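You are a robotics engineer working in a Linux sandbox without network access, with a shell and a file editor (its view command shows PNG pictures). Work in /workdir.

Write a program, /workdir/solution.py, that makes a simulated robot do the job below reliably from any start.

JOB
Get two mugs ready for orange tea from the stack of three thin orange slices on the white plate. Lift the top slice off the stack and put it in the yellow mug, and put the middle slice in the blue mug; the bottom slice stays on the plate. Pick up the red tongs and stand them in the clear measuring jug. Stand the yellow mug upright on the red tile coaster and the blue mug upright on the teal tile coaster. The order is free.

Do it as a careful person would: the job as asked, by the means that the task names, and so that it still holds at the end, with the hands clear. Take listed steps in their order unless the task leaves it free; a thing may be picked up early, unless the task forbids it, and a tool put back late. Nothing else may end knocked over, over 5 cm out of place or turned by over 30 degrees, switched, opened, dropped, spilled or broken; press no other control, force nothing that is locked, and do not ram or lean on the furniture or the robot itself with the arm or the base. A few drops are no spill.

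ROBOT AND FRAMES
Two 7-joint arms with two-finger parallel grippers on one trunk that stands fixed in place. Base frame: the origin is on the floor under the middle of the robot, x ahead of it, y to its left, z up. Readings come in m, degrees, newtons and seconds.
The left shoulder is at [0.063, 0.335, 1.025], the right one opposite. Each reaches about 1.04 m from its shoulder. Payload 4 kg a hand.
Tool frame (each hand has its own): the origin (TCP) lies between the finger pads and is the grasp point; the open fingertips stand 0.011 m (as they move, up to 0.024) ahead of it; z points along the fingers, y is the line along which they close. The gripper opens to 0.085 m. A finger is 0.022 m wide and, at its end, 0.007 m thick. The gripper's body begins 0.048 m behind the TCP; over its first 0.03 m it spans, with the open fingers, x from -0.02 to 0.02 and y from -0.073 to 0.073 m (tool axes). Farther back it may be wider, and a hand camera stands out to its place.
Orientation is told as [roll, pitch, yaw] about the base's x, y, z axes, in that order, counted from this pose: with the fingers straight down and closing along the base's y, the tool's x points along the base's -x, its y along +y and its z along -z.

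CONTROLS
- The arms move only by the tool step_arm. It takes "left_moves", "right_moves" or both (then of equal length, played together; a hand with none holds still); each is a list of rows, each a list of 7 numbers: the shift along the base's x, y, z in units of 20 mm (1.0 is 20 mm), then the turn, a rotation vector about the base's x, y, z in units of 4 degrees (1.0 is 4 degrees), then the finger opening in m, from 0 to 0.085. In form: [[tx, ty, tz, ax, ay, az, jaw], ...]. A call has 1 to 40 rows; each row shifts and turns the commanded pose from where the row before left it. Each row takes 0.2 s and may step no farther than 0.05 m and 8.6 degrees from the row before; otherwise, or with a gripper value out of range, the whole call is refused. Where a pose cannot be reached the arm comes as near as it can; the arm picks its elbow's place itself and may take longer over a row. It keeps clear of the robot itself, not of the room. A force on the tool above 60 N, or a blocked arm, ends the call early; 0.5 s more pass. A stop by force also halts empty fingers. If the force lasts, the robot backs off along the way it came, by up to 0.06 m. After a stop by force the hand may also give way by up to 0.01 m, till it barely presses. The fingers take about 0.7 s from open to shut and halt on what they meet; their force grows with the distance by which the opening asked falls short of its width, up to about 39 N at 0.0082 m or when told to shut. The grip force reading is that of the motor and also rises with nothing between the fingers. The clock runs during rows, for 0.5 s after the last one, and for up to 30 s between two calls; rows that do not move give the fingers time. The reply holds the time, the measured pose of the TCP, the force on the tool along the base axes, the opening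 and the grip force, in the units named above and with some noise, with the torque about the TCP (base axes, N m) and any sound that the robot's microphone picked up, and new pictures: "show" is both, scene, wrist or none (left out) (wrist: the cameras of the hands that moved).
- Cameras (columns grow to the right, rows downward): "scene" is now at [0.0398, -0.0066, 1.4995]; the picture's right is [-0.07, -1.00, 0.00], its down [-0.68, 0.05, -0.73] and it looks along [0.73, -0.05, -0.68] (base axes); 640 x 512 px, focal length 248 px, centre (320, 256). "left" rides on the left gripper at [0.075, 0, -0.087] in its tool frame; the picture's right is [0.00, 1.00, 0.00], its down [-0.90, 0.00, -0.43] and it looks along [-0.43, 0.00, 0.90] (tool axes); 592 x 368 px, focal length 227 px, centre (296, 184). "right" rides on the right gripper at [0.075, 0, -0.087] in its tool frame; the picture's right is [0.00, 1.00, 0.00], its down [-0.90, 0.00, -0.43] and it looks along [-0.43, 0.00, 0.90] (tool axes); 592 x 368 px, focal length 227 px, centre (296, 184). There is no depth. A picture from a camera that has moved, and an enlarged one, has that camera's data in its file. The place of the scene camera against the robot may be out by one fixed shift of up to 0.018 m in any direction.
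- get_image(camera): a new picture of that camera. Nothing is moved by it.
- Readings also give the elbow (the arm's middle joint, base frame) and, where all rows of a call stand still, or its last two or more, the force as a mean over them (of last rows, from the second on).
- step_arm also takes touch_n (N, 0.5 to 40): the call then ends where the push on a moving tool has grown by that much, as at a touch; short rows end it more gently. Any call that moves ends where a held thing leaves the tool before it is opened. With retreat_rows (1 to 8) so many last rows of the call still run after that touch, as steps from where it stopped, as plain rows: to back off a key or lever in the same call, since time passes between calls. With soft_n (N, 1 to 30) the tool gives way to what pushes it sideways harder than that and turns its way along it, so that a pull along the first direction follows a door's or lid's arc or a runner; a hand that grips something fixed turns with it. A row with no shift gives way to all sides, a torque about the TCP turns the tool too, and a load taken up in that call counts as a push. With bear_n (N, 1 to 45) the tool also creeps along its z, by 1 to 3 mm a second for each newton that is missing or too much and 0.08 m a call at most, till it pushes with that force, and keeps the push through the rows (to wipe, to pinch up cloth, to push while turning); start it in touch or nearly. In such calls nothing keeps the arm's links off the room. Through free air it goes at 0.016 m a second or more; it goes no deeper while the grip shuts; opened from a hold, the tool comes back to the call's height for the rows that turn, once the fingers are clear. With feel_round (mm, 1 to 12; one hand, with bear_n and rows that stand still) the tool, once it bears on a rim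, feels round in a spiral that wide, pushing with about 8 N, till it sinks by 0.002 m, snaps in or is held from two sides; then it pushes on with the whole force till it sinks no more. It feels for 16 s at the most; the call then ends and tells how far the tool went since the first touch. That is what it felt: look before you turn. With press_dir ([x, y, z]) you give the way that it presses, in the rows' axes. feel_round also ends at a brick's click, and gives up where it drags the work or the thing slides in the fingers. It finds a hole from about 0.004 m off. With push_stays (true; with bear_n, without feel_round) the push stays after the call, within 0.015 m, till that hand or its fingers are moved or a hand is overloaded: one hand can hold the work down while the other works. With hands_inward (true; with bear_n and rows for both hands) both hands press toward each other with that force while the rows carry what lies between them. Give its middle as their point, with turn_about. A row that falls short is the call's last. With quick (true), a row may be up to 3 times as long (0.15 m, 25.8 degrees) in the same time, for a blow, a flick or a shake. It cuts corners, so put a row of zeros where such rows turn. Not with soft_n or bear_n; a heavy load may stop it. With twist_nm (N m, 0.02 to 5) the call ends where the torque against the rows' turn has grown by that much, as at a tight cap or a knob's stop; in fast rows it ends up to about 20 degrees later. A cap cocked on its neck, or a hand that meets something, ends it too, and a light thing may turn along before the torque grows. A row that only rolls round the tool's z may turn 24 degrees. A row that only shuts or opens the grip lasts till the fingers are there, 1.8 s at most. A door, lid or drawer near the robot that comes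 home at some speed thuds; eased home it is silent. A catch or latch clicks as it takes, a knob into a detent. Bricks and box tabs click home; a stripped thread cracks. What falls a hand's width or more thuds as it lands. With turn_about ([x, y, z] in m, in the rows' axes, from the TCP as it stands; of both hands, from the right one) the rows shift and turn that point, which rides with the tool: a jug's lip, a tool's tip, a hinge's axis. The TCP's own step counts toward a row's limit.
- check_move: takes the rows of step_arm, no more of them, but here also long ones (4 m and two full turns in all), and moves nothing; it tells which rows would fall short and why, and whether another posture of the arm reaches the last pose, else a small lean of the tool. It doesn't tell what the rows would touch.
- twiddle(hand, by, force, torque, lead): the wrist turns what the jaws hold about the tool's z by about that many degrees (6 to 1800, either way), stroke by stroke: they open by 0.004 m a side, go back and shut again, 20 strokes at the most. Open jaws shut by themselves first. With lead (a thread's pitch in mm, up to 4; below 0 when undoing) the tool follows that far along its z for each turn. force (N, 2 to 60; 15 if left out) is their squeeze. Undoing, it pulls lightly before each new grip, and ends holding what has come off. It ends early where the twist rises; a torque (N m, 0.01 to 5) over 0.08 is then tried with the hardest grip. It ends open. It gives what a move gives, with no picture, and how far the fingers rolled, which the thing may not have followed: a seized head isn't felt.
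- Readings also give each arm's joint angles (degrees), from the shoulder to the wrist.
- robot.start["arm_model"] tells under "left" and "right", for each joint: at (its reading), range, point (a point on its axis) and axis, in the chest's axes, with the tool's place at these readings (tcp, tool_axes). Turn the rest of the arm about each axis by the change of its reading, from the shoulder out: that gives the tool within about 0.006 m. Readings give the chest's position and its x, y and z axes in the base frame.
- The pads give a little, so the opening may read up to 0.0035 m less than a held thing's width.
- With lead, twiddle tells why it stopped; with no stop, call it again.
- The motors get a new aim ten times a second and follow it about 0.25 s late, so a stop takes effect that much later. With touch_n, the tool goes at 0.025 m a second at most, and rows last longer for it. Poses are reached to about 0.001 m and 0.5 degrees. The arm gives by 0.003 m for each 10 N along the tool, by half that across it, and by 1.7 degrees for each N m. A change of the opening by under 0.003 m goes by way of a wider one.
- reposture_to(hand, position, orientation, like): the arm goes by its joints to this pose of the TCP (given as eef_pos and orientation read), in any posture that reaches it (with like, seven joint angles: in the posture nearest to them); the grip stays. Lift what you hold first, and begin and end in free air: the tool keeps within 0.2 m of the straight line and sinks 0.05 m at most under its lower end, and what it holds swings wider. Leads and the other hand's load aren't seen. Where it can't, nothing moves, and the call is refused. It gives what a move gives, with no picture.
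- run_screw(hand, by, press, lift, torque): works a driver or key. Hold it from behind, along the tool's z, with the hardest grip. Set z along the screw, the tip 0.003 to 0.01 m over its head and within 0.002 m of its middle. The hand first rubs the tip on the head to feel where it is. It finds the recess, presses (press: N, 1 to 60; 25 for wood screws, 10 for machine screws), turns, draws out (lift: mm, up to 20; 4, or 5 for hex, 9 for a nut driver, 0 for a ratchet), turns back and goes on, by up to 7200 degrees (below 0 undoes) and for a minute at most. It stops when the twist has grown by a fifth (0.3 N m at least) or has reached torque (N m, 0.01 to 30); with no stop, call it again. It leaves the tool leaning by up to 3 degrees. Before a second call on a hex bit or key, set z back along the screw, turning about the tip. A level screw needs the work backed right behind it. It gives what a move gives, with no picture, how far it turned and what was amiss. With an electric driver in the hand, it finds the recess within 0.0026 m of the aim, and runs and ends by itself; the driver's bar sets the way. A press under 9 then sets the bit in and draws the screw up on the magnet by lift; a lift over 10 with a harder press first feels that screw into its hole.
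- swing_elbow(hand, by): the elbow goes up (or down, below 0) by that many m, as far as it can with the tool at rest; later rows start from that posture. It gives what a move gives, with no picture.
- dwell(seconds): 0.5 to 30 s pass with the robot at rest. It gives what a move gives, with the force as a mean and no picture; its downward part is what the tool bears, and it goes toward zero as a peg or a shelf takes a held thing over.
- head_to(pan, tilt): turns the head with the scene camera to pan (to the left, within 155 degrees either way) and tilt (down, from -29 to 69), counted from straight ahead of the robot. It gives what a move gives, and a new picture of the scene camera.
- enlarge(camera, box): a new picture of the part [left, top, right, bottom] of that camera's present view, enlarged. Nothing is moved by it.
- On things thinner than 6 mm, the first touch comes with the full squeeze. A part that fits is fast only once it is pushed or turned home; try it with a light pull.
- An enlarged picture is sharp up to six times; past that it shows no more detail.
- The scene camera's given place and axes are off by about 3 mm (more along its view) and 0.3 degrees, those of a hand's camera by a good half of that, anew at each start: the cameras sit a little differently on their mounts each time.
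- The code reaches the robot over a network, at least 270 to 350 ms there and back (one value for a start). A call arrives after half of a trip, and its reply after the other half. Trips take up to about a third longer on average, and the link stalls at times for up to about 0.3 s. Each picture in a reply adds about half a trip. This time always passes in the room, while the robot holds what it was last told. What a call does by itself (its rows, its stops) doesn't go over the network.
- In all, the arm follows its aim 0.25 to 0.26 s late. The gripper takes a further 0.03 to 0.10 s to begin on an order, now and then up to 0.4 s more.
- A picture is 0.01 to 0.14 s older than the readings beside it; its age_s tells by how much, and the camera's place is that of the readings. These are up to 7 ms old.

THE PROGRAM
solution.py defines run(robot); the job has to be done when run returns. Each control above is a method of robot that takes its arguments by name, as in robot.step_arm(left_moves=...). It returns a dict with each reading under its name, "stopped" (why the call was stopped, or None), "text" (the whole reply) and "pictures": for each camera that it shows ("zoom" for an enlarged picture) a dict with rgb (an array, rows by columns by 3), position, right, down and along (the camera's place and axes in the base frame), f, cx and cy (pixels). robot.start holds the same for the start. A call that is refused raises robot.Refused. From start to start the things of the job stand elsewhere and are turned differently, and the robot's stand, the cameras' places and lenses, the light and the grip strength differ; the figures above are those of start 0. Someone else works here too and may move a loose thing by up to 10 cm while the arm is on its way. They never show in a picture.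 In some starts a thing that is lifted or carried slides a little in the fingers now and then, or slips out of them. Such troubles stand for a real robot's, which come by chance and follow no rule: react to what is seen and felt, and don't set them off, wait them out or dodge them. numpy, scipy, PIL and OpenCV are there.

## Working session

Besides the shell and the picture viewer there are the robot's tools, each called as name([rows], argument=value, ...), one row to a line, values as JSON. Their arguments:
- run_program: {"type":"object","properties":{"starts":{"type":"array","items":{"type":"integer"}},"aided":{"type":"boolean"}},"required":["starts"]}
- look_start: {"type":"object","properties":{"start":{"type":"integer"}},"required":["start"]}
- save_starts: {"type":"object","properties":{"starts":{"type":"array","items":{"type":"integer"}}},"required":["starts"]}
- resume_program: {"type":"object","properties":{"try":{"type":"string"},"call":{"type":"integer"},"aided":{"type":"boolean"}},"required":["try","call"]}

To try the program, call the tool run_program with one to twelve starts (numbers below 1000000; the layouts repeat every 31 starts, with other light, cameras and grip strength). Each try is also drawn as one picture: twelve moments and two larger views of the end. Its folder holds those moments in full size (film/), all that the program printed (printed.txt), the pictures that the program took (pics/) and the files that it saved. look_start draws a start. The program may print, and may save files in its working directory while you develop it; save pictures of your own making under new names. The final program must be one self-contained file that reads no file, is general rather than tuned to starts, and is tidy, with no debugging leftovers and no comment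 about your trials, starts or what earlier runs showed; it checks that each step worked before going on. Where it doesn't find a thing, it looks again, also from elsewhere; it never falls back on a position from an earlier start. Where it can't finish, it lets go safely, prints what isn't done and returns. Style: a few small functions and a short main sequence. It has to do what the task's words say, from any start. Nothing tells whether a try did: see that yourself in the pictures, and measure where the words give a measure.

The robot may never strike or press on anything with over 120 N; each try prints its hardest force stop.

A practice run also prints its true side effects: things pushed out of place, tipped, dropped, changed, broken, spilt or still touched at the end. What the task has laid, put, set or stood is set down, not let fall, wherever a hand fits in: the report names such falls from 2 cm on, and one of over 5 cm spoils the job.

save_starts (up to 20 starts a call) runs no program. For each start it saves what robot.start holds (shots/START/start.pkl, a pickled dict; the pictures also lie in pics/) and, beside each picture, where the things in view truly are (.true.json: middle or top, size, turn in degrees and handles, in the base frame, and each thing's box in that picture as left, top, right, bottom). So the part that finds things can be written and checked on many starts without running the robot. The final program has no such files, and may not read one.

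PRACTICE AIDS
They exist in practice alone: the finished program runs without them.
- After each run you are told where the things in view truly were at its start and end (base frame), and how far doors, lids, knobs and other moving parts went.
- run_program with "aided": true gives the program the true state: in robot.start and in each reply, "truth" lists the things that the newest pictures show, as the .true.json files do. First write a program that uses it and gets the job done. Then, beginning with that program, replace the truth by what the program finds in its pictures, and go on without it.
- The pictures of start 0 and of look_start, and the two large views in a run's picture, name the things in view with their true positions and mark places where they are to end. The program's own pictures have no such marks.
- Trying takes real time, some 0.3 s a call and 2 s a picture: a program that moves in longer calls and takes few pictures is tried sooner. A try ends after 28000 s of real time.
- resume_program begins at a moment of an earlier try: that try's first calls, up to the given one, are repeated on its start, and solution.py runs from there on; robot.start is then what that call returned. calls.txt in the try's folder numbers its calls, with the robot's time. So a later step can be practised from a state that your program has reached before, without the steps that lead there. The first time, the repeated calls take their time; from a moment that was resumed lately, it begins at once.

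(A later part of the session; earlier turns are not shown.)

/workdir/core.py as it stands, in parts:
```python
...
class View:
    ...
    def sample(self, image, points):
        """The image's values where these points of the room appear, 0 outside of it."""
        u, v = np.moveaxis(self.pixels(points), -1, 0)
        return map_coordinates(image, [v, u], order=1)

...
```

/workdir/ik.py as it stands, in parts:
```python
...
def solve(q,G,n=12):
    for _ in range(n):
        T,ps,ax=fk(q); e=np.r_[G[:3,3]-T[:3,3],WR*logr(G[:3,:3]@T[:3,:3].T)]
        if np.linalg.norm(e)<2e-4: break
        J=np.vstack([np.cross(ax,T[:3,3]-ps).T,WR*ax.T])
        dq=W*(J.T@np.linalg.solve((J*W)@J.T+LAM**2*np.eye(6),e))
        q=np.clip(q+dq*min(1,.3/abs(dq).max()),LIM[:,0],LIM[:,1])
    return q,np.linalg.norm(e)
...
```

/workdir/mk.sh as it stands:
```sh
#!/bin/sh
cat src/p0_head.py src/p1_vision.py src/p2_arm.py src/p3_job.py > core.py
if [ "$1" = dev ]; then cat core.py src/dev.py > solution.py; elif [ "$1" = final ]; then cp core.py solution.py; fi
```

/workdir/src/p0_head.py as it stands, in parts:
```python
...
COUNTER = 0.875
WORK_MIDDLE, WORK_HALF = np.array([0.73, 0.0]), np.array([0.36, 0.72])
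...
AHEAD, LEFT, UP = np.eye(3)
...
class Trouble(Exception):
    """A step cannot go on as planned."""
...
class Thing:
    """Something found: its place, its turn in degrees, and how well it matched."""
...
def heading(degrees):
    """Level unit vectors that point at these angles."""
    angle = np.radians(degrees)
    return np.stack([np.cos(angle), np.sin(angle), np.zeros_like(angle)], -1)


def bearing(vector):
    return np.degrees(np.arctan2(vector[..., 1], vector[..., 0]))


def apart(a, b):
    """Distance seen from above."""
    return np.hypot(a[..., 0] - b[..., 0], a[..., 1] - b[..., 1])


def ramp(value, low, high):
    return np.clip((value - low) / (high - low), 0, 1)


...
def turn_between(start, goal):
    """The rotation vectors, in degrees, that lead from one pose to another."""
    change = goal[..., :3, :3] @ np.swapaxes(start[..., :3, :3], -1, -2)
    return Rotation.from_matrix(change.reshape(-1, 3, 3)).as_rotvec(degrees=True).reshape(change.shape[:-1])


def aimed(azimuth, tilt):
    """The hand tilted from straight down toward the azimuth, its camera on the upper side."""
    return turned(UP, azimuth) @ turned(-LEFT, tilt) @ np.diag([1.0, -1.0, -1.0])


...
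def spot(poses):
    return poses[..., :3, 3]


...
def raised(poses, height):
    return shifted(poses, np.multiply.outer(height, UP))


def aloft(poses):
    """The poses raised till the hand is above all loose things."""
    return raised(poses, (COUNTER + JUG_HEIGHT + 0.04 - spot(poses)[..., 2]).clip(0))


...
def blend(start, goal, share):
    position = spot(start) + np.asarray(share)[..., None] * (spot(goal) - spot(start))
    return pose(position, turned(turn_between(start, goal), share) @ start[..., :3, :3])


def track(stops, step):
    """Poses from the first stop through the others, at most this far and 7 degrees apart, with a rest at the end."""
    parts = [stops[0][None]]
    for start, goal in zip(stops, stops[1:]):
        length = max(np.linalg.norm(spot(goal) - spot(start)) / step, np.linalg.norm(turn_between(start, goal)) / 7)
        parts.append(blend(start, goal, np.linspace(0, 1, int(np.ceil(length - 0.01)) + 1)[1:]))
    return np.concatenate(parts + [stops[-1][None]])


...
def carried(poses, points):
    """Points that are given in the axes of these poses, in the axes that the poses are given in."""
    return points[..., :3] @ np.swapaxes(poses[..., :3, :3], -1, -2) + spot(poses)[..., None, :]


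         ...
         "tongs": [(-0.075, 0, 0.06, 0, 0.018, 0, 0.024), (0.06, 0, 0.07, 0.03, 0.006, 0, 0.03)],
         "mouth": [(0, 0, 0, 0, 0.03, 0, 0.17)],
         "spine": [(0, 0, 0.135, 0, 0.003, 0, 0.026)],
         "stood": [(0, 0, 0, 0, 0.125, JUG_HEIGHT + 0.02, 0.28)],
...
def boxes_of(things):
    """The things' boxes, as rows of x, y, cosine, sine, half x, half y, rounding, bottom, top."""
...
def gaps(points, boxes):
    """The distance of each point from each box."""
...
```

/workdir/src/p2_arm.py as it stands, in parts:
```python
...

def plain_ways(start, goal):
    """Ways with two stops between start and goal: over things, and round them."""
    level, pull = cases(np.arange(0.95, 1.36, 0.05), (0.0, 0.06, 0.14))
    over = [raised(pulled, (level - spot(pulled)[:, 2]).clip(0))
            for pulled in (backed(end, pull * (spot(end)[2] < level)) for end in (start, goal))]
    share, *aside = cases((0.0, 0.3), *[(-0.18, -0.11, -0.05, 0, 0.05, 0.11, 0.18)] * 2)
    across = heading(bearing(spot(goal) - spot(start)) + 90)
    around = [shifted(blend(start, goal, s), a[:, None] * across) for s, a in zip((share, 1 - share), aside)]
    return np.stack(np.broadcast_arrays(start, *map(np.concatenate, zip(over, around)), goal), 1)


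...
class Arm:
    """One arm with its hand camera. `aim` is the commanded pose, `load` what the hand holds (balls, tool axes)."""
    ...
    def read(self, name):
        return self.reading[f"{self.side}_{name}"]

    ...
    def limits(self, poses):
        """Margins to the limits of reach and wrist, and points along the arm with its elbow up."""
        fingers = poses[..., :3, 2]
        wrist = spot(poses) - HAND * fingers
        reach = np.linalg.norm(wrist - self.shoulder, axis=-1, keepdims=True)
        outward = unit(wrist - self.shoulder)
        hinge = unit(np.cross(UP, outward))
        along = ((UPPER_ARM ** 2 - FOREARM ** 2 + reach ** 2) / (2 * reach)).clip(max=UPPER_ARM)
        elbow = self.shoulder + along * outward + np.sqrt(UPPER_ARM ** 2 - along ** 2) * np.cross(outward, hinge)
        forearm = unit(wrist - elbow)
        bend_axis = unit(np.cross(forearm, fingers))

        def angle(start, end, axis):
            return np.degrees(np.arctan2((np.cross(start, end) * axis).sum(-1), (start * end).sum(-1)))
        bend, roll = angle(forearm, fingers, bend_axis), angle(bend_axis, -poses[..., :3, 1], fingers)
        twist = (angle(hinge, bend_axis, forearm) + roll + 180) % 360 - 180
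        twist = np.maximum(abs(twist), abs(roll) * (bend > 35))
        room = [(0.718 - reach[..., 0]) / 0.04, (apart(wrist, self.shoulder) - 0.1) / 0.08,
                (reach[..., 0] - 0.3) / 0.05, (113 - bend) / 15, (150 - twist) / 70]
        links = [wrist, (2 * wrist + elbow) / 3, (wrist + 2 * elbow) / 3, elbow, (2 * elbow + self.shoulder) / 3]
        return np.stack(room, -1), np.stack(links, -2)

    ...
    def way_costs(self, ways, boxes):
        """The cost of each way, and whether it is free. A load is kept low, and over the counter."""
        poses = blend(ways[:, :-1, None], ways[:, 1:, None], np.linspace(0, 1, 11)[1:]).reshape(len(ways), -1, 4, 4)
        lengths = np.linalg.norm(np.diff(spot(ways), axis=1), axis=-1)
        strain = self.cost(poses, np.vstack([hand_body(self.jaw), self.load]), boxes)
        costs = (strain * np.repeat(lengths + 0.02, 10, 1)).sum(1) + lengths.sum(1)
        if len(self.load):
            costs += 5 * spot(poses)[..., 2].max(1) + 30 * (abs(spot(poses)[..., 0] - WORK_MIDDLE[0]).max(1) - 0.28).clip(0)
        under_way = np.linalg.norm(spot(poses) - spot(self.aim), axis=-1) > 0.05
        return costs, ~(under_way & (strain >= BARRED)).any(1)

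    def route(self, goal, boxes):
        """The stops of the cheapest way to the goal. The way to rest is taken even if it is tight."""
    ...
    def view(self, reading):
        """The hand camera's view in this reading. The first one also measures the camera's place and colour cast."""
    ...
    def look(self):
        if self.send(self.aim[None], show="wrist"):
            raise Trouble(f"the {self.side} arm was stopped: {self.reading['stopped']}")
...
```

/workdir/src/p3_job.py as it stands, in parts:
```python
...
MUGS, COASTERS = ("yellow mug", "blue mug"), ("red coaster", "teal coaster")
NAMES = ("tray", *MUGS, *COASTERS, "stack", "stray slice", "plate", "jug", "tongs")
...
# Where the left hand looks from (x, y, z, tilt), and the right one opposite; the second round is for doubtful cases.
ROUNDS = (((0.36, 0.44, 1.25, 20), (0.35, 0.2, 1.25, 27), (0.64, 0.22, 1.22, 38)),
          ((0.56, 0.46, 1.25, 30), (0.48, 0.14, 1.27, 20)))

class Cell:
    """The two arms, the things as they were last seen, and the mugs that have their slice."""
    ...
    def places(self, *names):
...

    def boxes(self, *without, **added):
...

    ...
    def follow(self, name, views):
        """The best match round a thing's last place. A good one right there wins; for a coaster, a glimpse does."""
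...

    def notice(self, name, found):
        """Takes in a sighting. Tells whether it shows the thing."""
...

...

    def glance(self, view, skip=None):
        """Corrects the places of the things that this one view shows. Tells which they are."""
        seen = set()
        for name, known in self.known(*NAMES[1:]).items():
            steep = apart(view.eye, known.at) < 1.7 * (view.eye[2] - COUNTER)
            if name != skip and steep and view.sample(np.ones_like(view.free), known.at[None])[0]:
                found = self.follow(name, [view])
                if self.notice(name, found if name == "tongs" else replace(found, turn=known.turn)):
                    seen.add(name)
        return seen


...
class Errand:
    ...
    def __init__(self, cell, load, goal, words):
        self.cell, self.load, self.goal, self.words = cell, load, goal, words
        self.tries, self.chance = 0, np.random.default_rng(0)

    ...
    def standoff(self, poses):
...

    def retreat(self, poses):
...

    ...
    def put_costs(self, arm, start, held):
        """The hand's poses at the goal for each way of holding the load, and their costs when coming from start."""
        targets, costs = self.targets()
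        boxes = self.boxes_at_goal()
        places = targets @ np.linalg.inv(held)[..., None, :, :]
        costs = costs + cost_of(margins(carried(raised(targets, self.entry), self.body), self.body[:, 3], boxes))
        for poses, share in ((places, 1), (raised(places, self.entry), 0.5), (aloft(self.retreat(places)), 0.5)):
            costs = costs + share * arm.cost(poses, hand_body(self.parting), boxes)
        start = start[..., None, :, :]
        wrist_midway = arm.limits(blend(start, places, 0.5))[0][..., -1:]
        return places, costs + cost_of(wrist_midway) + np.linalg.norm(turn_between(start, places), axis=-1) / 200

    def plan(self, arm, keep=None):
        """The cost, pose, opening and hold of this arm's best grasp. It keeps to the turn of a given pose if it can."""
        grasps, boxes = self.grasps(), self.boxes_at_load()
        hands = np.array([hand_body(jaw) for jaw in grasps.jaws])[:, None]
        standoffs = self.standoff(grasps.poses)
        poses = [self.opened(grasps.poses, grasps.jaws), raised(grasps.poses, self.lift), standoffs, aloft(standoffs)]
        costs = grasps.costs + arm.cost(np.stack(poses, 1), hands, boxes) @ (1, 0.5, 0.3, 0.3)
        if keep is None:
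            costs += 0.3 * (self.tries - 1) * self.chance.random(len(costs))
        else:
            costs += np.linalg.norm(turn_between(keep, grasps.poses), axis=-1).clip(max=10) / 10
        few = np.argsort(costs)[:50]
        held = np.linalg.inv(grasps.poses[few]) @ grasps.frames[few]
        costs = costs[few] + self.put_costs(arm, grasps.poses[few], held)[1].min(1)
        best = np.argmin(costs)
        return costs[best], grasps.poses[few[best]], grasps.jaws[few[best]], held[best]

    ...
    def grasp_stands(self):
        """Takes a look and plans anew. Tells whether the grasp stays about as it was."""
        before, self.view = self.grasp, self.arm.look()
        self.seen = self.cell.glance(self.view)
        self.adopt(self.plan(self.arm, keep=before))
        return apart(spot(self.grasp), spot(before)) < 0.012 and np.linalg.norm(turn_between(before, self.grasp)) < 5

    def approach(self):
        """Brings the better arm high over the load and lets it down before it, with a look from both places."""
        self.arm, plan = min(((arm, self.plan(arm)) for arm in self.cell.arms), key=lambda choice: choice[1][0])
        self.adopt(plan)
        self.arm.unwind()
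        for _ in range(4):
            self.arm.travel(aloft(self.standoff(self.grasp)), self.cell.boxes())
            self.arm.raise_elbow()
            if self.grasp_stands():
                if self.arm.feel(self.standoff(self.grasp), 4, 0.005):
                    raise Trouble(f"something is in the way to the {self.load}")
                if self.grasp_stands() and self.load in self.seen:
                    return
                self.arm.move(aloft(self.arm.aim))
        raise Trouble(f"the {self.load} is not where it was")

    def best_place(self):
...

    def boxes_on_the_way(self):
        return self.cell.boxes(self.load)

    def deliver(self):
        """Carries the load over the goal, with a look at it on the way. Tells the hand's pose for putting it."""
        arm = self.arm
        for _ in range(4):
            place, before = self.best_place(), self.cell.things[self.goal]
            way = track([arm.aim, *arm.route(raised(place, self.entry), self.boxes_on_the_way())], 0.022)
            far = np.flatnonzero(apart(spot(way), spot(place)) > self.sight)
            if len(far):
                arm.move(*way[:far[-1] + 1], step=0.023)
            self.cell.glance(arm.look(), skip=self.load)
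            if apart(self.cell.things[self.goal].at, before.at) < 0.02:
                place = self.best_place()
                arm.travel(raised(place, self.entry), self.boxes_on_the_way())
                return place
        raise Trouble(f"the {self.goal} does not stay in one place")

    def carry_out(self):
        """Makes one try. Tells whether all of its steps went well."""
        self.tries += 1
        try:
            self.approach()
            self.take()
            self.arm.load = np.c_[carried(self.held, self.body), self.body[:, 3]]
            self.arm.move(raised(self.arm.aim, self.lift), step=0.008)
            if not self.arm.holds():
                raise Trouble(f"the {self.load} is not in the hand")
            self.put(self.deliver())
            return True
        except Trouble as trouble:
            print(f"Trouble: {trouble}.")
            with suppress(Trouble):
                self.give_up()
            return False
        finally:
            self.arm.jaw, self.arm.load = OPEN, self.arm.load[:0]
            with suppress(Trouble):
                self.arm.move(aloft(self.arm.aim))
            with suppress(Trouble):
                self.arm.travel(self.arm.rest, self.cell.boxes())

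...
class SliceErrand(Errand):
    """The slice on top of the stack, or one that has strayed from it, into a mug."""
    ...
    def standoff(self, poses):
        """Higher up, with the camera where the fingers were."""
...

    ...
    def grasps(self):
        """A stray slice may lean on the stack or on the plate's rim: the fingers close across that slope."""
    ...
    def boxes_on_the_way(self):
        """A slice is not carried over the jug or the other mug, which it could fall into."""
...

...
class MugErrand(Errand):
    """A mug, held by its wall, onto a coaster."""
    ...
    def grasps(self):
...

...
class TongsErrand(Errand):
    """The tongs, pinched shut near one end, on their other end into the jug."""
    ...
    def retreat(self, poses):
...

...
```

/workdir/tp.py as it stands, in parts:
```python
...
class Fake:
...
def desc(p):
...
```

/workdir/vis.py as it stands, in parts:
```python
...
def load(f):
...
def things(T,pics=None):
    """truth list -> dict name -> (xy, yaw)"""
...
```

```bash
cd /workdir; cat > ed.py <<'E'
def sub(path, pairs):
    s=open(path).read()
    for a,b in pairs:
        assert s.count(a)==1,(path,a,s.count(a))
        s=s.replace(a,b)
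    open(path,'w').write(s)
E
python3 - <<'E'
from ed import sub
sub('src/p0_head.py',[('''         "mouth": [(0, 0, 0, 0, 0.03, 0, 0.17)],
''','')])
sub('src/p2_arm.py',[
('''        """Margins to the limits of reach and wrist, and points along the arm with its elbow up."""''',
 '''        """Margins to the limits of reach and wrist, and points along the arm with its elbow up. A straight wrist
        counts as a limit, since the arm swings wildly there."""'''),
('''(113 - bend) / 15, (150 - twist) / 70]''','''(113 - bend) / 15, *[bend / 40] * 4, (150 - twist) / 70]'''),
('''        """The cost of each way, and whether it is free. A load is kept low, and over the counter."""''',
 '''        """The cost of each way, and whether it is free."""'''),
('''        costs = (strain * np.repeat(lengths + 0.02, 10, 1)).sum(1) + lengths.sum(1)
        if len(self.load):
            costs += 5 * spot(poses)[..., 2].max(1) + 30 * (abs(spot(poses)[..., 0] - WORK_MIDDLE[0]).max(1) - 0.28).clip(0)
''','''        risk = fall_risk(spot(poses), boxes) if len(self.load) else 0
        costs = ((strain + risk + 0.1) * np.repeat(lengths + 0.02, 10, 1)).sum(1)
'''),
('''def plain_ways(start, goal):''','''def fall_risk(places, boxes):
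    """How bad it would be to lose a load at these places: high up, near the counter's edge or over something tall."""
    under = places * (1, 1, 0) + (COUNTER + 0.05) * UP
    edge = (abs(places[..., 0] - WORK_MIDDLE[0]) - 0.23).clip(0)
    return 1.5 * (places[..., 2] - COUNTER) + 30 * edge + 2.5 * ramp(-gaps(under, boxes), -0.04, 0).sum(-1)


def plain_ways(start, goal):'''),
])
sub('src/p3_job.py',[
('''(((0.36, 0.44, 1.25, 20), (0.35, 0.2, 1.25, 27), (0.64, 0.22, 1.22, 38)),
          ((0.56, 0.46, 1.25, 30), (0.48, 0.14, 1.27, 20)))''','''(((0.46, 0.34, 1.25, 8), (0.57, 0.19, 1.26, 19), (0.71, 0.26, 1.26, 38)),
          ((0.48, 0.15, 1.25, 10), (0.62, 0.46, 1.25, 27)))'''),
('''    def glance(self, view, skip=None):
        """Corrects the places of the things that this one view shows. Tells which they are."""
        seen = set()
        for name, known in self.known(*NAMES[1:]).items():
            steep = apart(view.eye, known.at) < 1.7 * (view.eye[2] - COUNTER)
            if name != skip and steep and view.sample(np.ones_like(view.free), known.at[None])[0]:
                found = self.follow(name, [view])
                if self.notice(name, found if name == "tongs" else replace(found, turn=known.turn)):
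                    seen.add(name)
        return seen
''','''    def glance(self, view, wanted, skip=None):
        """Corrects the places of the wanted thing and of those that this view looks down on. Tells whether it shows the first."""
        seen = {}
        for name, known in self.known(*NAMES[1:]).items():
            steep = apart(view.eye, known.at) < 1.7 * (view.eye[2] - COUNTER)
            if name == wanted or name != skip and steep and view.sample(np.ones_like(view.free), known.at[None])[0]:
                found = self.follow(name, [view])
                seen[name] = self.notice(name, found if name == "tongs" else replace(found, turn=known.turn))
        return seen[wanted]
'''),
('''self.tries, self.chance = 0, np.random.default_rng(0)''','''self.tries, self.tried = 0, []'''),
('''        if keep is None:
            costs += 0.3 * (self.tries - 1) * self.chance.random(len(costs))
        else:
            costs += np.linalg.norm(turn_between(keep, grasps.poses), axis=-1).clip(max=10) / 10
''','''        costs += sum(ramp(-angle_between(tried, grasps.poses), -30, -10) for tried in self.tried)
        if keep is not None:
            costs += ramp(angle_between(keep, grasps.poses), 0, 10)
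'''),
('''np.linalg.norm(turn_between(start, places), axis=-1) / 200''','''angle_between(start, places) / 200'''),
('''        wrist_midway = arm.limits(blend(start, places, 0.5))[0][..., -1:]''','''        wrist_midway = arm.limits(blend(start, places, 0.5))[0][..., -5:]'''),
('''self.seen = self.cell.glance(self.view)''','''self.seen = self.cell.glance(self.view, self.load)'''),
('''np.linalg.norm(turn_between(before, self.grasp)) < 5''','''angle_between(before, self.grasp) < 5'''),
('''self.grasp_stands() and self.load in self.seen:''','''self.grasp_stands() and self.seen:'''),
('''self.cell.glance(arm.look(), skip=self.load)''','''self.cell.glance(arm.look(), self.goal, skip=self.load)'''),
('''            print(f"Trouble: {trouble}.")
''','''            print(f"Trouble: {trouble}.")
            self.tried.append(self.grasp)
'''),
('''    def boxes_on_the_way(self):
        return self.cell.boxes(self.load)

''',''),
('''    def boxes_on_the_way(self):
        """A slice is not carried over the jug or the other mug, which it could fall into."""
        others = self.cell.known("jug", *(mug for mug in MUGS if mug != self.goal))
        return self.cell.boxes(self.load, **{f"{name} mouth": thing for name, thing in others.items()})

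''',''),
])
s=open('src/p3_job.py').read().replace('self.boxes_on_the_way()','self.cell.boxes(self.load)'); open('src/p3_job.py','w').write(s)
sub('src/p0_head.py',[('''def aimed(azimuth, tilt):''','''def angle_between(start, goal):
    return np.linalg.norm(turn_between(start, goal), axis=-1)


def aimed(azimuth, tilt):'''),('np.linalg.norm(turn_between(start, goal)) / 7','angle_between(start, goal) / 7')])
E
./mk.sh dev
cat > tq.py <<'E'
"""planner + IK replica on known and jittered layouts"""
import pickle,core as S,numpy as np,time,sys,ik
from tp import Fake,desc
def raise_elbow(q):
    q=np.radians(q); G=ik.fk(q)[0]
    for _ in range(25):
        T,ps,ax=ik.fk(q); J=np.vstack([np.cross(ax,T[:3,3]-ps).T,ax.T]); n=np.linalg.svd(J)[2][-1]
        g=sum(np.cross(ax[i],ps[3]-ps[i])[2]*n[i] for i in range(3))
        if abs(g)<.02: break
        q=ik.solve(np.clip(q+.08*n*np.sign(g),ik.LIM[:,0],ik.LIM[:,1]),G)[0]
    return np.degrees(q)
class Sim:
    def __init__(s,arm): s.arm=arm; s.q=np.array(S.REST_JOINTS,float); s.e=0; s.gap=9; s.Q=[]
    def go(s,stops,boxes):
        Q,e=ik.follow(s.q,list(stops),.03,s.arm.side); s.q=Q[-1]; s.e=max(s.e,e); s.Q+=list(Q); s.arm.aim=stops[-1]
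        for q in Q[::2]:
            ps=ik.fk(np.radians(q))[1]; pts=np.vstack([np.linspace(ps[1],ps[3],5),np.linspace(ps[3],ps[5],5)])*[1,1 if s.arm.side=='left' else -1,1]
            s.gap=min(s.gap,S.gaps(pts,boxes).min()-.055)
def trial(L,tag,quiet=False):
    cell=S.Cell.__new__(S.Cell); cell.arms=[S.Arm(Fake(),h) for h in('left','right')]; cell.filled=set()
    cell.things={k:S.Thing(v[0].copy(),v[1]) for k,v in L.items()}
    slices=[S.SliceErrand(cell,'stack',m,'') for m in S.MUGS]; mugs=[S.MugErrand(cell,m,c,'') for m,c in zip(S.MUGS,S.COASTERS)]
    mugs.sort(key=lambda e:-cell.things[e.goal].at[0]); ways=[]
    for e in slices+mugs+[S.TongsErrand(cell,'tongs','jug','')]:
        t=time.time(); e.tries=1
        for a in cell.arms: a.aim=a.rest; a.load=a.load[:0]; a.jaw=.085
        arm,pl=min(((a,e.plan(a)) for a in cell.arms),key=lambda c:c[1][0]); cost,g,arm.jaw,e.held=pl; e.arm=arm; sim=Sim(arm)
        msg=''
        try:
            if cost>=50: raise S.Trouble('no plan')
            B=cell.boxes(); sim.go(arm.route(S.aloft(e.standoff(g)),B),B); sim.q=raise_elbow(sim.q)
            sim.go([e.standoff(g),g,S.raised(g,e.lift)],B); arm.jaw={'S':.055,'M':.078,'T':.014}[type(e).__name__[0]]
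            arm.load=np.c_[S.carried(e.held,e.body),e.body[:,3]]; p=e.best_place(); B=cell.boxes(e.load); a0=arm.aim
            w=arm.route(S.raised(p,e.entry),B); W=S.spot(np.concatenate([a0[None],w])); ln=np.linalg.norm(np.diff(W,axis=0),axis=1).sum(); ways.append(W)
            sim.go([*w,p,e.retreat(p),S.aloft(e.retreat(p))],B)
            fr=g@e.held; Q=np.array(sim.Q)
            msg='%s | %s rise %.2f len %.2f xmin %.2f'%(desc(g),desc(p),W[:,2].max()-W[0,2],ln,W[1:3,0].min())
            if isinstance(e,S.SliceErrand): cell.filled.add(e.goal); cell.things['stack'].at[2]-=.008
            elif isinstance(e,S.MugErrand): f=p@e.held; cell.things[e.load]=S.Thing(S.spot(f),S.bearing(f[:3,0]))
            else:
                msg+=' tips' if fr[:3,0]@S.heading(cell.things['tongs'].turn)>0 else ' HINGE'
                msg+=' roll %.0f'%np.degrees(np.arcsin(g[2,1]))
                cell.things['tongs stood']=cell.things['jug']; del cell.things['tongs']
            msg+=' | J2 %.0f J3 %.0f J5 %.0f J6 %.0f J7 %.0f gap %.2f'%(Q[:,1].max(),abs(Q[:,2]).max(),abs(Q[:,4]).max(),Q[:,5].min(),abs(Q[:,6]).max(),sim.gap)
            if sim.e>.002: msg+=' !!! short %.3f'%sim.e
            if sim.gap<.02: msg+=' !!! link'
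            sim.e=0; sim.gap=9
            arm.load=arm.load[:0]; arm.jaw=.085; B=cell.boxes(); sim.go(arm.route(arm.rest.copy(),B),B)
            if sim.e>.002: msg+=' (back short)'
            if sim.gap<.02: msg+=' !!! link back'
        except S.Trouble as x: msg+=' !!! '+str(x)
        if not quiet or '!!!' in msg: print(tag,e.load[:6],e.goal[:6],arm.side[0],'%.1f'%cost,msg,flush=True)
    return ways
def jitter(L,rng,amount=.045):
    for _ in range(500):
        M={k:(v[0].copy(),v[1]) for k,v in L.items()}
        for k in M:
            if k in('tray','stack'): continue
            d=np.append(rng.uniform(-amount,amount,2),0); M[k]=(M[k][0]+d,rng.uniform(-180,180) if k!='plate' else 0.)
            if k=='plate': M['stack']=(M['stack'][0]+d,0.)
        ok=all(M[k][0][0]>lo for k,lo in(('jug',.46),('yellow mug',.44),('blue mug',.44),('plate',.5))) and all(v[0][0]<1.0 for v in M.values())
        x,y=np.mgrid[.35:1.15:.01,-.6:.6:.01]; pts=np.stack([x,y,0*x],-1).reshape(-1,3); n=0
        for k,v in M.items():
            if k=='stack': continue
            b=S.boxes_of({k:S.Thing(*v)}); b[:,7]=-1; n=n+(S.gaps(pts,b).min(1)<.012)
        if ok and n.max()<=1: return M
if __name__=='__main__':
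    L=pickle.load(open('layouts.pkl','rb'))
    if sys.argv[1:2]==['j']:
        for seed in range(int(sys.argv[2]),int(sys.argv[3])):
            rng=np.random.default_rng(seed); M=jitter(L[list(L)[seed%len(L)]],rng)
            if M: trial(M,'j%d'%seed)
    else:
        for s in L:
            if len(sys.argv)<2 or str(s) in sys.argv: trial(L[s],s)
E
export OMP_NUM_THREADS=1; (python3 tq.py j 0 24 > tq_j.out &) ; time python3 tq.py > tq.out; cat tq.out | grep -v "stack "; grep stack tq.out | awk '{print $1,$3,$5,$(NF-19),$(NF-18),$(NF-17),$(NF-16),$(NF-15),$(NF-14),$(NF-13)}' | paste - - 
```

```text
0 yellow red co r 0.4 az -12 t 35 r  -0 | az   7 t 35 r  -0 rise 0.00 len 0.39 xmin 0.59 | J2 59 J3 73 J5 64 J6 34 J7 110 gap 0.22
0 blue m teal c l 0.1 az -84 t 35 r  -0 | az -89 t 35 r   0 rise 0.00 len 0.16 xmin 0.50 | J2 54 J3 32 J5 29 J6 31 J7 70 gap 0.17
0 tongs jug l 2.2 az  16 t 25 r  -0 | az -60 t 82 r 180 rise 0.27 len 0.52 xmin 0.54 tips roll 0 | J2 47 J3 30 J5 76 J6 30 J7 62 gap 0.14
2 yellow red co r 0.3 az  84 t 35 r   0 | az  64 t 35 r  -0 rise 0.00 len 0.32 xmin 0.51 | J2 54 J3 29 J5 34 J6 29 J7 73 gap 0.21
2 blue m teal c r 0.1 az  72 t 35 r   0 | az  68 t 35 r   0 rise 0.00 len 0.18 xmin 0.56 | J2 46 J3 25 J5 31 J6 31 J7 72 gap 0.22
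2 tongs jug l 2.6 az  29 t 25 r   0 | az -75 t 48 r 180 rise 0.28 len 0.42 xmin 0.46 HINGE roll 0 | J2 35 J3 13 J5 45 J6 29 J7 76 gap 0.14
3 blue m teal c r 0.6 az -12 t 35 r  -0 | az -28 t 35 r   0 rise 0.00 len 0.35 xmin 0.53 | J2 57 J3 54 J5 71 J6 34 J7 104 gap 0.21
3 yellow red co r 0.2 az  84 t 35 r   0 | az  80 t 35 r   0 rise 0.00 len 0.14 xmin 0.60 | J2 52 J3 46 J5 38 J6 29 J7 81 gap 0.22
3 tongs jug l 2.5 az -72 t 25 r   0 | az  90 t 48 r-180 rise 0.28 len 0.37 xmin 0.45 HINGE roll 0 | J2 39 J3 39 J5 49 J6 29 J7 90 gap 0.12
4 blue m teal c r 2.5 az -24 t 54 r  -0 | az -14 t 54 r  -0 rise 0.00 len 0.36 xmin 0.75 | J2 68 J3 41 J5 89 J6 34 J7 128 gap 0.15
4 yellow red co r 1.4 az  84 t 45 r   0 | az  13 t 45 r  -0 rise 0.00 len 0.35 xmin 0.69 | J2 63 J3 43 J5 44 J6 33 J7 101 gap 0.21
4 tongs jug l 4.7 az  34 t 55 r   0 | az  45 t 52 r 180 rise 0.31 len 0.59 xmin 0.60 HINGE roll 0 | J2 70 J3 29 J5 54 J6 29 J7 86 gap 0.07
5 yellow red co r 0.4 az  84 t 35 r   0 | az  45 t 35 r   0 rise 0.00 len 0.38 xmin 0.59 | J2 52 J3 32 J5 29 J6 31 J7 61 gap 0.18
5 blue m teal c r 0.4 az  84 t 25 r  -0 | az  57 t 25 r   0 rise 0.00 len 0.39 xmin 0.56 | J2 49 J3 54 J5 36 J6 29 J7 76 gap 0.21
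5 tongs jug l 2.5 az  21 t 25 r  -0 | az -75 t 48 r 180 rise 0.28 len 0.43 xmin 0.56 HINGE roll 0 | J2 40 J3 9 J5 45 J6 30 J7 81 gap 0.14
6 blue m teal c r 0.5 az -24 t 35 r  -0 | az  -4 t 35 r  -0 rise 0.00 len 0.39 xmin 0.58 | J2 63 J3 67 J5 73 J6 34 J7 119 gap 0.21
6 yellow red co r 0.4 az  84 t 25 r  -0 | az  70 t 25 r  -0 rise 0.00 len 0.27 xmin 0.50 | J2 44 J3 48 J5 32 J6 29 J7 73 gap 0.22
6 tongs jug l 3.0 az  -3 t 25 r   0 | az -90 t 48 r-180 rise 0.28 len 0.43 xmin 0.64 HINGE roll 0 | J2 45 J3 25 J5 40 J6 29 J7 95 gap 0.14
7 yellow red co r 0.2 az   0 t 35 r   0 | az  -2 t 35 r  -0 rise 0.00 len 0.32 xmin 0.52 | J2 16 J3 160 J5 22 J6 33 J7 72 gap 0.22 (back short)
7 blue m teal c r 0.3 az  60 t 25 r   0 | az  59 t 25 r   0 rise 0.00 len 0.16 xmin 0.52 | J2 43 J3 43 J5 29 J6 29 J7 63 gap 0.21
7 tongs jug l 2.9 az  -3 t 25 r   0 | az -75 t 48 r 180 rise 0.28 len 0.57 xmin 0.55 HINGE roll 0 | J2 41 J3 42 J5 43 J6 29 J7 86 gap 0.16
8 yellow red co r 0.8 az  72 t 35 r   0 | az  42 t 35 r   0 rise 0.00 len 0.37 xmin 0.56 | J2 55 J3 54 J5 43 J6 20 J7 78 gap 0.19
8 blue m teal c l 0.1 az -84 t 35 r  -0 | az -78 t 35 r  -0 rise 0.00 len 0.18 xmin 0.55 | J2 47 J3 30 J5 31 J6 31 J7 67 gap 0.13
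8 tongs jug l 2.7 az  26 t 25 r   0 | az -75 t 82 r 180 rise 0.27 len 0.48 xmin 0.45 HINGE roll 0 | J2 45 J3 20 J5 71 J6 29 J7 59 gap 0.11
9 yellow red co r 0.6 az  24 t 35 r   0 | az  16 t 35 r   0 rise 0.00 len 0.47 xmin 0.62 | J2 16 J3 175 J5 27 J6 29 J7 40 gap 0.20 (back short)
9 blue m teal c l 0.2 az  12 t 35 r   0 | az  17 t 35 r   0 rise 0.00 len 0.32 xmin 0.58 | J2 54 J3 69 J5 62 J6 34 J7 109 gap 0.20
9 tongs jug l 2.2 az   5 t 25 r  -0 | az  90 t 48 r-180 rise 0.28 len 0.45 xmin 0.60 tips roll 0 | J2 36 J3 28 J5 54 J6 29 J7 76 gap 0.15
10 blue m teal c r 0.5 az  36 t 25 r   0 | az  26 t 25 r   0 rise 0.00 len 0.31 xmin 0.66 | J2 51 J3 35 J5 21 J6 29 J7 49 gap 0.22
10 yellow red co l 0.2 az  12 t 35 r   0 | az  11 t 35 r  -0 rise 0.00 len 0.19 xmin 0.58 | J2 52 J3 48 J5 61 J6 34 J7 98 gap 0.20
10 tongs jug l 2.0 az -47 t 25 r   0 | az  60 t 48 r 180 rise 0.28 len 0.38 xmin 0.51 tips roll 0 | J2 43 J3 34 J5 54 J6 29 J7 82 gap 0.14
11 blue m teal c r 2.4 az  96 t 54 r   0 | az  40 t 54 r   0 rise 0.00 len 0.40 xmin 0.67 | J2 67 J3 49 J5 54 J6 29 J7 122 gap 0.19
11 yellow red co l 1.4 az  36 t 45 r  -0 | az   7 t 45 r  -0 rise 0.00 len 0.47 xmin 0.61 | J2 61 J3 63 J5 68 J6 34 J7 133 gap 0.14
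11 tongs jug l 4.6 az -66 t 37 r-157 | az -30 t 38 r  -0 rise 0.28 len 0.43 xmin 0.61 HINGE roll 14 | J2 60 J3 30 J5 30 J6 33 J7 87 gap 0.11
12 yellow red co r 1.0 az  96 t 45 r   0 | az  41 t 45 r  -0 rise 0.00 len 0.37 xmin 0.59 | J2 58 J3 22 J5 43 J6 31 J7 93 gap 0.15
12 blue m teal c r 0.3 az -12 t 35 r  -0 | az -18 t 35 r   0 rise 0.00 len 0.21 xmin 0.62 | J2 50 J3 49 J5 64 J6 34 J7 100 gap 0.21
12 tongs jug l 2.0 az -53 t 25 r   0 | az  60 t 82 r-180 rise 0.27 len 0.53 xmin 0.51 tips roll 0 | J2 43 J3 34 J5 71 J6 29 J7 64 gap 0.11
13 yellow red co r 0.4 az  84 t 35 r   0 | az  55 t 35 r  -0 rise 0.00 len 0.28 xmin 0.57 | J2 52 J3 29 J5 32 J6 31 J7 66 gap 0.18
13 blue m teal c l 0.1 az -84 t 35 r  -0 | az -87 t 35 r  -0 rise 0.00 len 0.12 xmin 0.48 | J2 44 J3 33 J5 32 J6 28 J7 66 gap 0.19
13 tongs jug l 3.1 az -69 t 15 r   0 | az  45 t 92 r 180 rise 0.27 len 0.50 xmin 0.54 tips roll 0 | J2 45 J3 35 J5 80 J6 29 J7 71 gap 0.11
14 blue m teal c r 1.2 az  72 t 45 r   0 | az  19 t 45 r   0 rise 0.00 len 0.27 xmin 0.75 | J2 63 J3 43 J5 40 J6 29 J7 96 gap 0.21
14 yellow red co r 0.1 az   0 t 35 r   0 | az   0 t 35 r   0 rise 0.00 len 0.23 xmin 0.56 | J2 54 J3 73 J5 65 J6 34 J7 101 gap 0.20
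14 tongs jug l 4.3 az -61 t 46 r-167 | az  15 t 28 r  -0 rise 0.29 len 0.37 xmin 0.67 tips roll 9 | J2 65 J3 11 J5 36 J6 33 J7 99 gap 0.07
15 blue m teal c r 1.1 az  72 t 35 r   0 | az  27 t 35 r  -0 rise 0.00 len 0.41 xmin 0.57 | J2 58 J3 52 J5 43 J6 23 J7 84 gap 0.21
15 yellow red co r 0.2 az  12 t 35 r   0 | az  19 t 35 r  -0 rise 0.00 len 0.26 xmin 0.59 | J2 12 J3 175 J5 19 J6 31 J7 53 gap 0.22 (back short)
15 tongs jug l 3.8 az -49 t 16 r  25 | az  60 t 92 r 180 rise 0.26 len 0.59 xmin 0.52 HINGE roll -7 | J2 55 J3 34 J5 83 J6 29 J7 88 gap 0.10
17 yellow red co l 0.5 az  24 t 25 r   0 | az  29 t 25 r  -0 rise 0.00 len 0.23 xmin 0.58 | J2 49 J3 41 J5 50 J6 29 J7 94 gap 0.19
17 blue m teal c l 0.2 az -84 t 35 r  -0 | az -60 t 35 r   0 rise 0.00 len 0.24 xmin 0.55 | J2 46 J3 34 J5 29 J6 31 J7 57 gap 0.14
17 tongs jug l 4.9 az -61 t 31 r-142 | az -45 t 48 r  -0 rise 0.28 len 0.65 xmin 0.56 tips roll 19 | J2 60 J3 59 J5 59 J6 24 J7 88 gap 0.10
0 yellow 0.4 -15 rise 0.07 len 0.51 xmin 0.58	0 blue r -45 rise 0.08 len 0.42 xmin 0.56
2 yellow 0.4 -60 rise 0.07 len 0.41 xmin 0.50	2 blue r -45 rise 0.08 len 0.39 xmin 0.56
3 yellow 0.4 30 rise 0.07 len 0.46 xmin 0.61	3 blue r -15 rise 0.08 len 0.37 xmin 0.56
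4 yellow 0.4 -30 rise 0.07 len 0.53 xmin 0.52	4 blue r -15 rise 0.08 len 0.39 xmin 0.57
5 yellow 0.4 -0 rise 0.07 len 0.52 xmin 0.55	5 blue r -60 rise 0.08 len 0.44 xmin 0.50
6 yellow 0.4 45 rise 0.07 len 0.56 xmin 0.56	6 blue r 15 rise 0.08 len 0.40 xmin 0.56
7 yellow 0.4 -15 rise 0.07 len 0.65 xmin 0.58	7 blue r -15 rise 0.08 len 0.44 xmin 0.56
8 yellow 0.4 -60 rise 0.07 len 0.71 xmin 0.56	8 blue r -30 rise 0.08 len 0.43 xmin 0.50
9 yellow 0.7 -0 rise 0.08 len 0.59 xmin 0.58	9 blue r 0 rise 0.08 len 0.31 xmin 0.51
10 yellow 0.4 0 rise 0.07 len 0.60 xmin 0.61	10 blue r -15 rise 0.08 len 0.36 xmin 0.56
11 yellow 0.4 0 rise 0.07 len 0.57 xmin 0.58	11 blue r 30 rise 0.08 len 0.38 xmin 0.49
12 yellow 0.4 -0 rise 0.07 len 0.65 xmin 0.60	12 blue r 15 rise 0.08 len 0.37 xmin 0.58
13 yellow 0.4 -30 rise 0.07 len 0.56 xmin 0.54	13 blue r -60 rise 0.08 len 0.43 xmin 0.49
14 yellow 0.6 0 rise 0.07 len 0.52 xmin 0.52	14 blue r 0 rise 0.08 len 0.40 xmin 0.58
15 yellow 0.5 0 rise 0.07 len 0.51 xmin 0.53	15 blue r -60 rise 0.08 len 0.43 xmin 0.55
17 yellow 0.4 -15 rise 0.07 len 0.42 xmin 0.55	17 blue r -60 rise 0.08 len 0.43 xmin 0.56
real	1m22.390s
user	1m14.833s
sys	0m6.422s
```

```bash
cd /workdir; ls; grep -c . tq_j.out; grep '!!!' tq_j.out | head -40; wc -l src/*.py; pgrep -af tq.py
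```

```text
base.py
col.py
core.py
crop.py
ed.py
explore1.py
explore2.py
explore3.py
ik.py
lay.py
layouts.pkl
lg.py
mk.sh
mont.py
old1
pics
runs
shots
solution.py
src
src_008
start0
t1.py
t10.py
t11.py
t12.py
t13.py
t14.py
t15.py
t16.py
t17.py
t18.py
t19.py
t2.py
t3.py
t4.py
t5.py
t6.py
t7.py
t8.py
t9.py
tools_list.py
tp.out
tp.py
tq.out
tq.py
tq_j.out
tv.py
tv2.py
v
vis.py
120
j2 tongs jug l 3.0 az  39 t 27 r  21 | az  60 t 82 r 180 rise 0.27 len 0.34 xmin 0.43 tips roll -9 | J2 39 J3 43 J5 76 J6 34 J7 78 gap 0.17 !!! short 0.004 (back short)
j3 tongs jug l 252.9  !!! no plan
j10 blue m teal c r 2.4 az -36 t 54 r   0 | az   5 t 54 r  -0 rise 0.00 len 0.43 xmin 0.65 | J2 68 J3 59 J5 80 J6 34 J7 135 gap 0.19 !!! short 0.004
j13 tongs jug l 221.6  !!! no plan
j19 tongs jug l 240.3  !!! no plan
   84 src/dev.py
  213 src/p0_head.py
  344 src/p1_vision.py
  170 src/p2_arm.py
  501 src/p3_job.py
 1312 total
```

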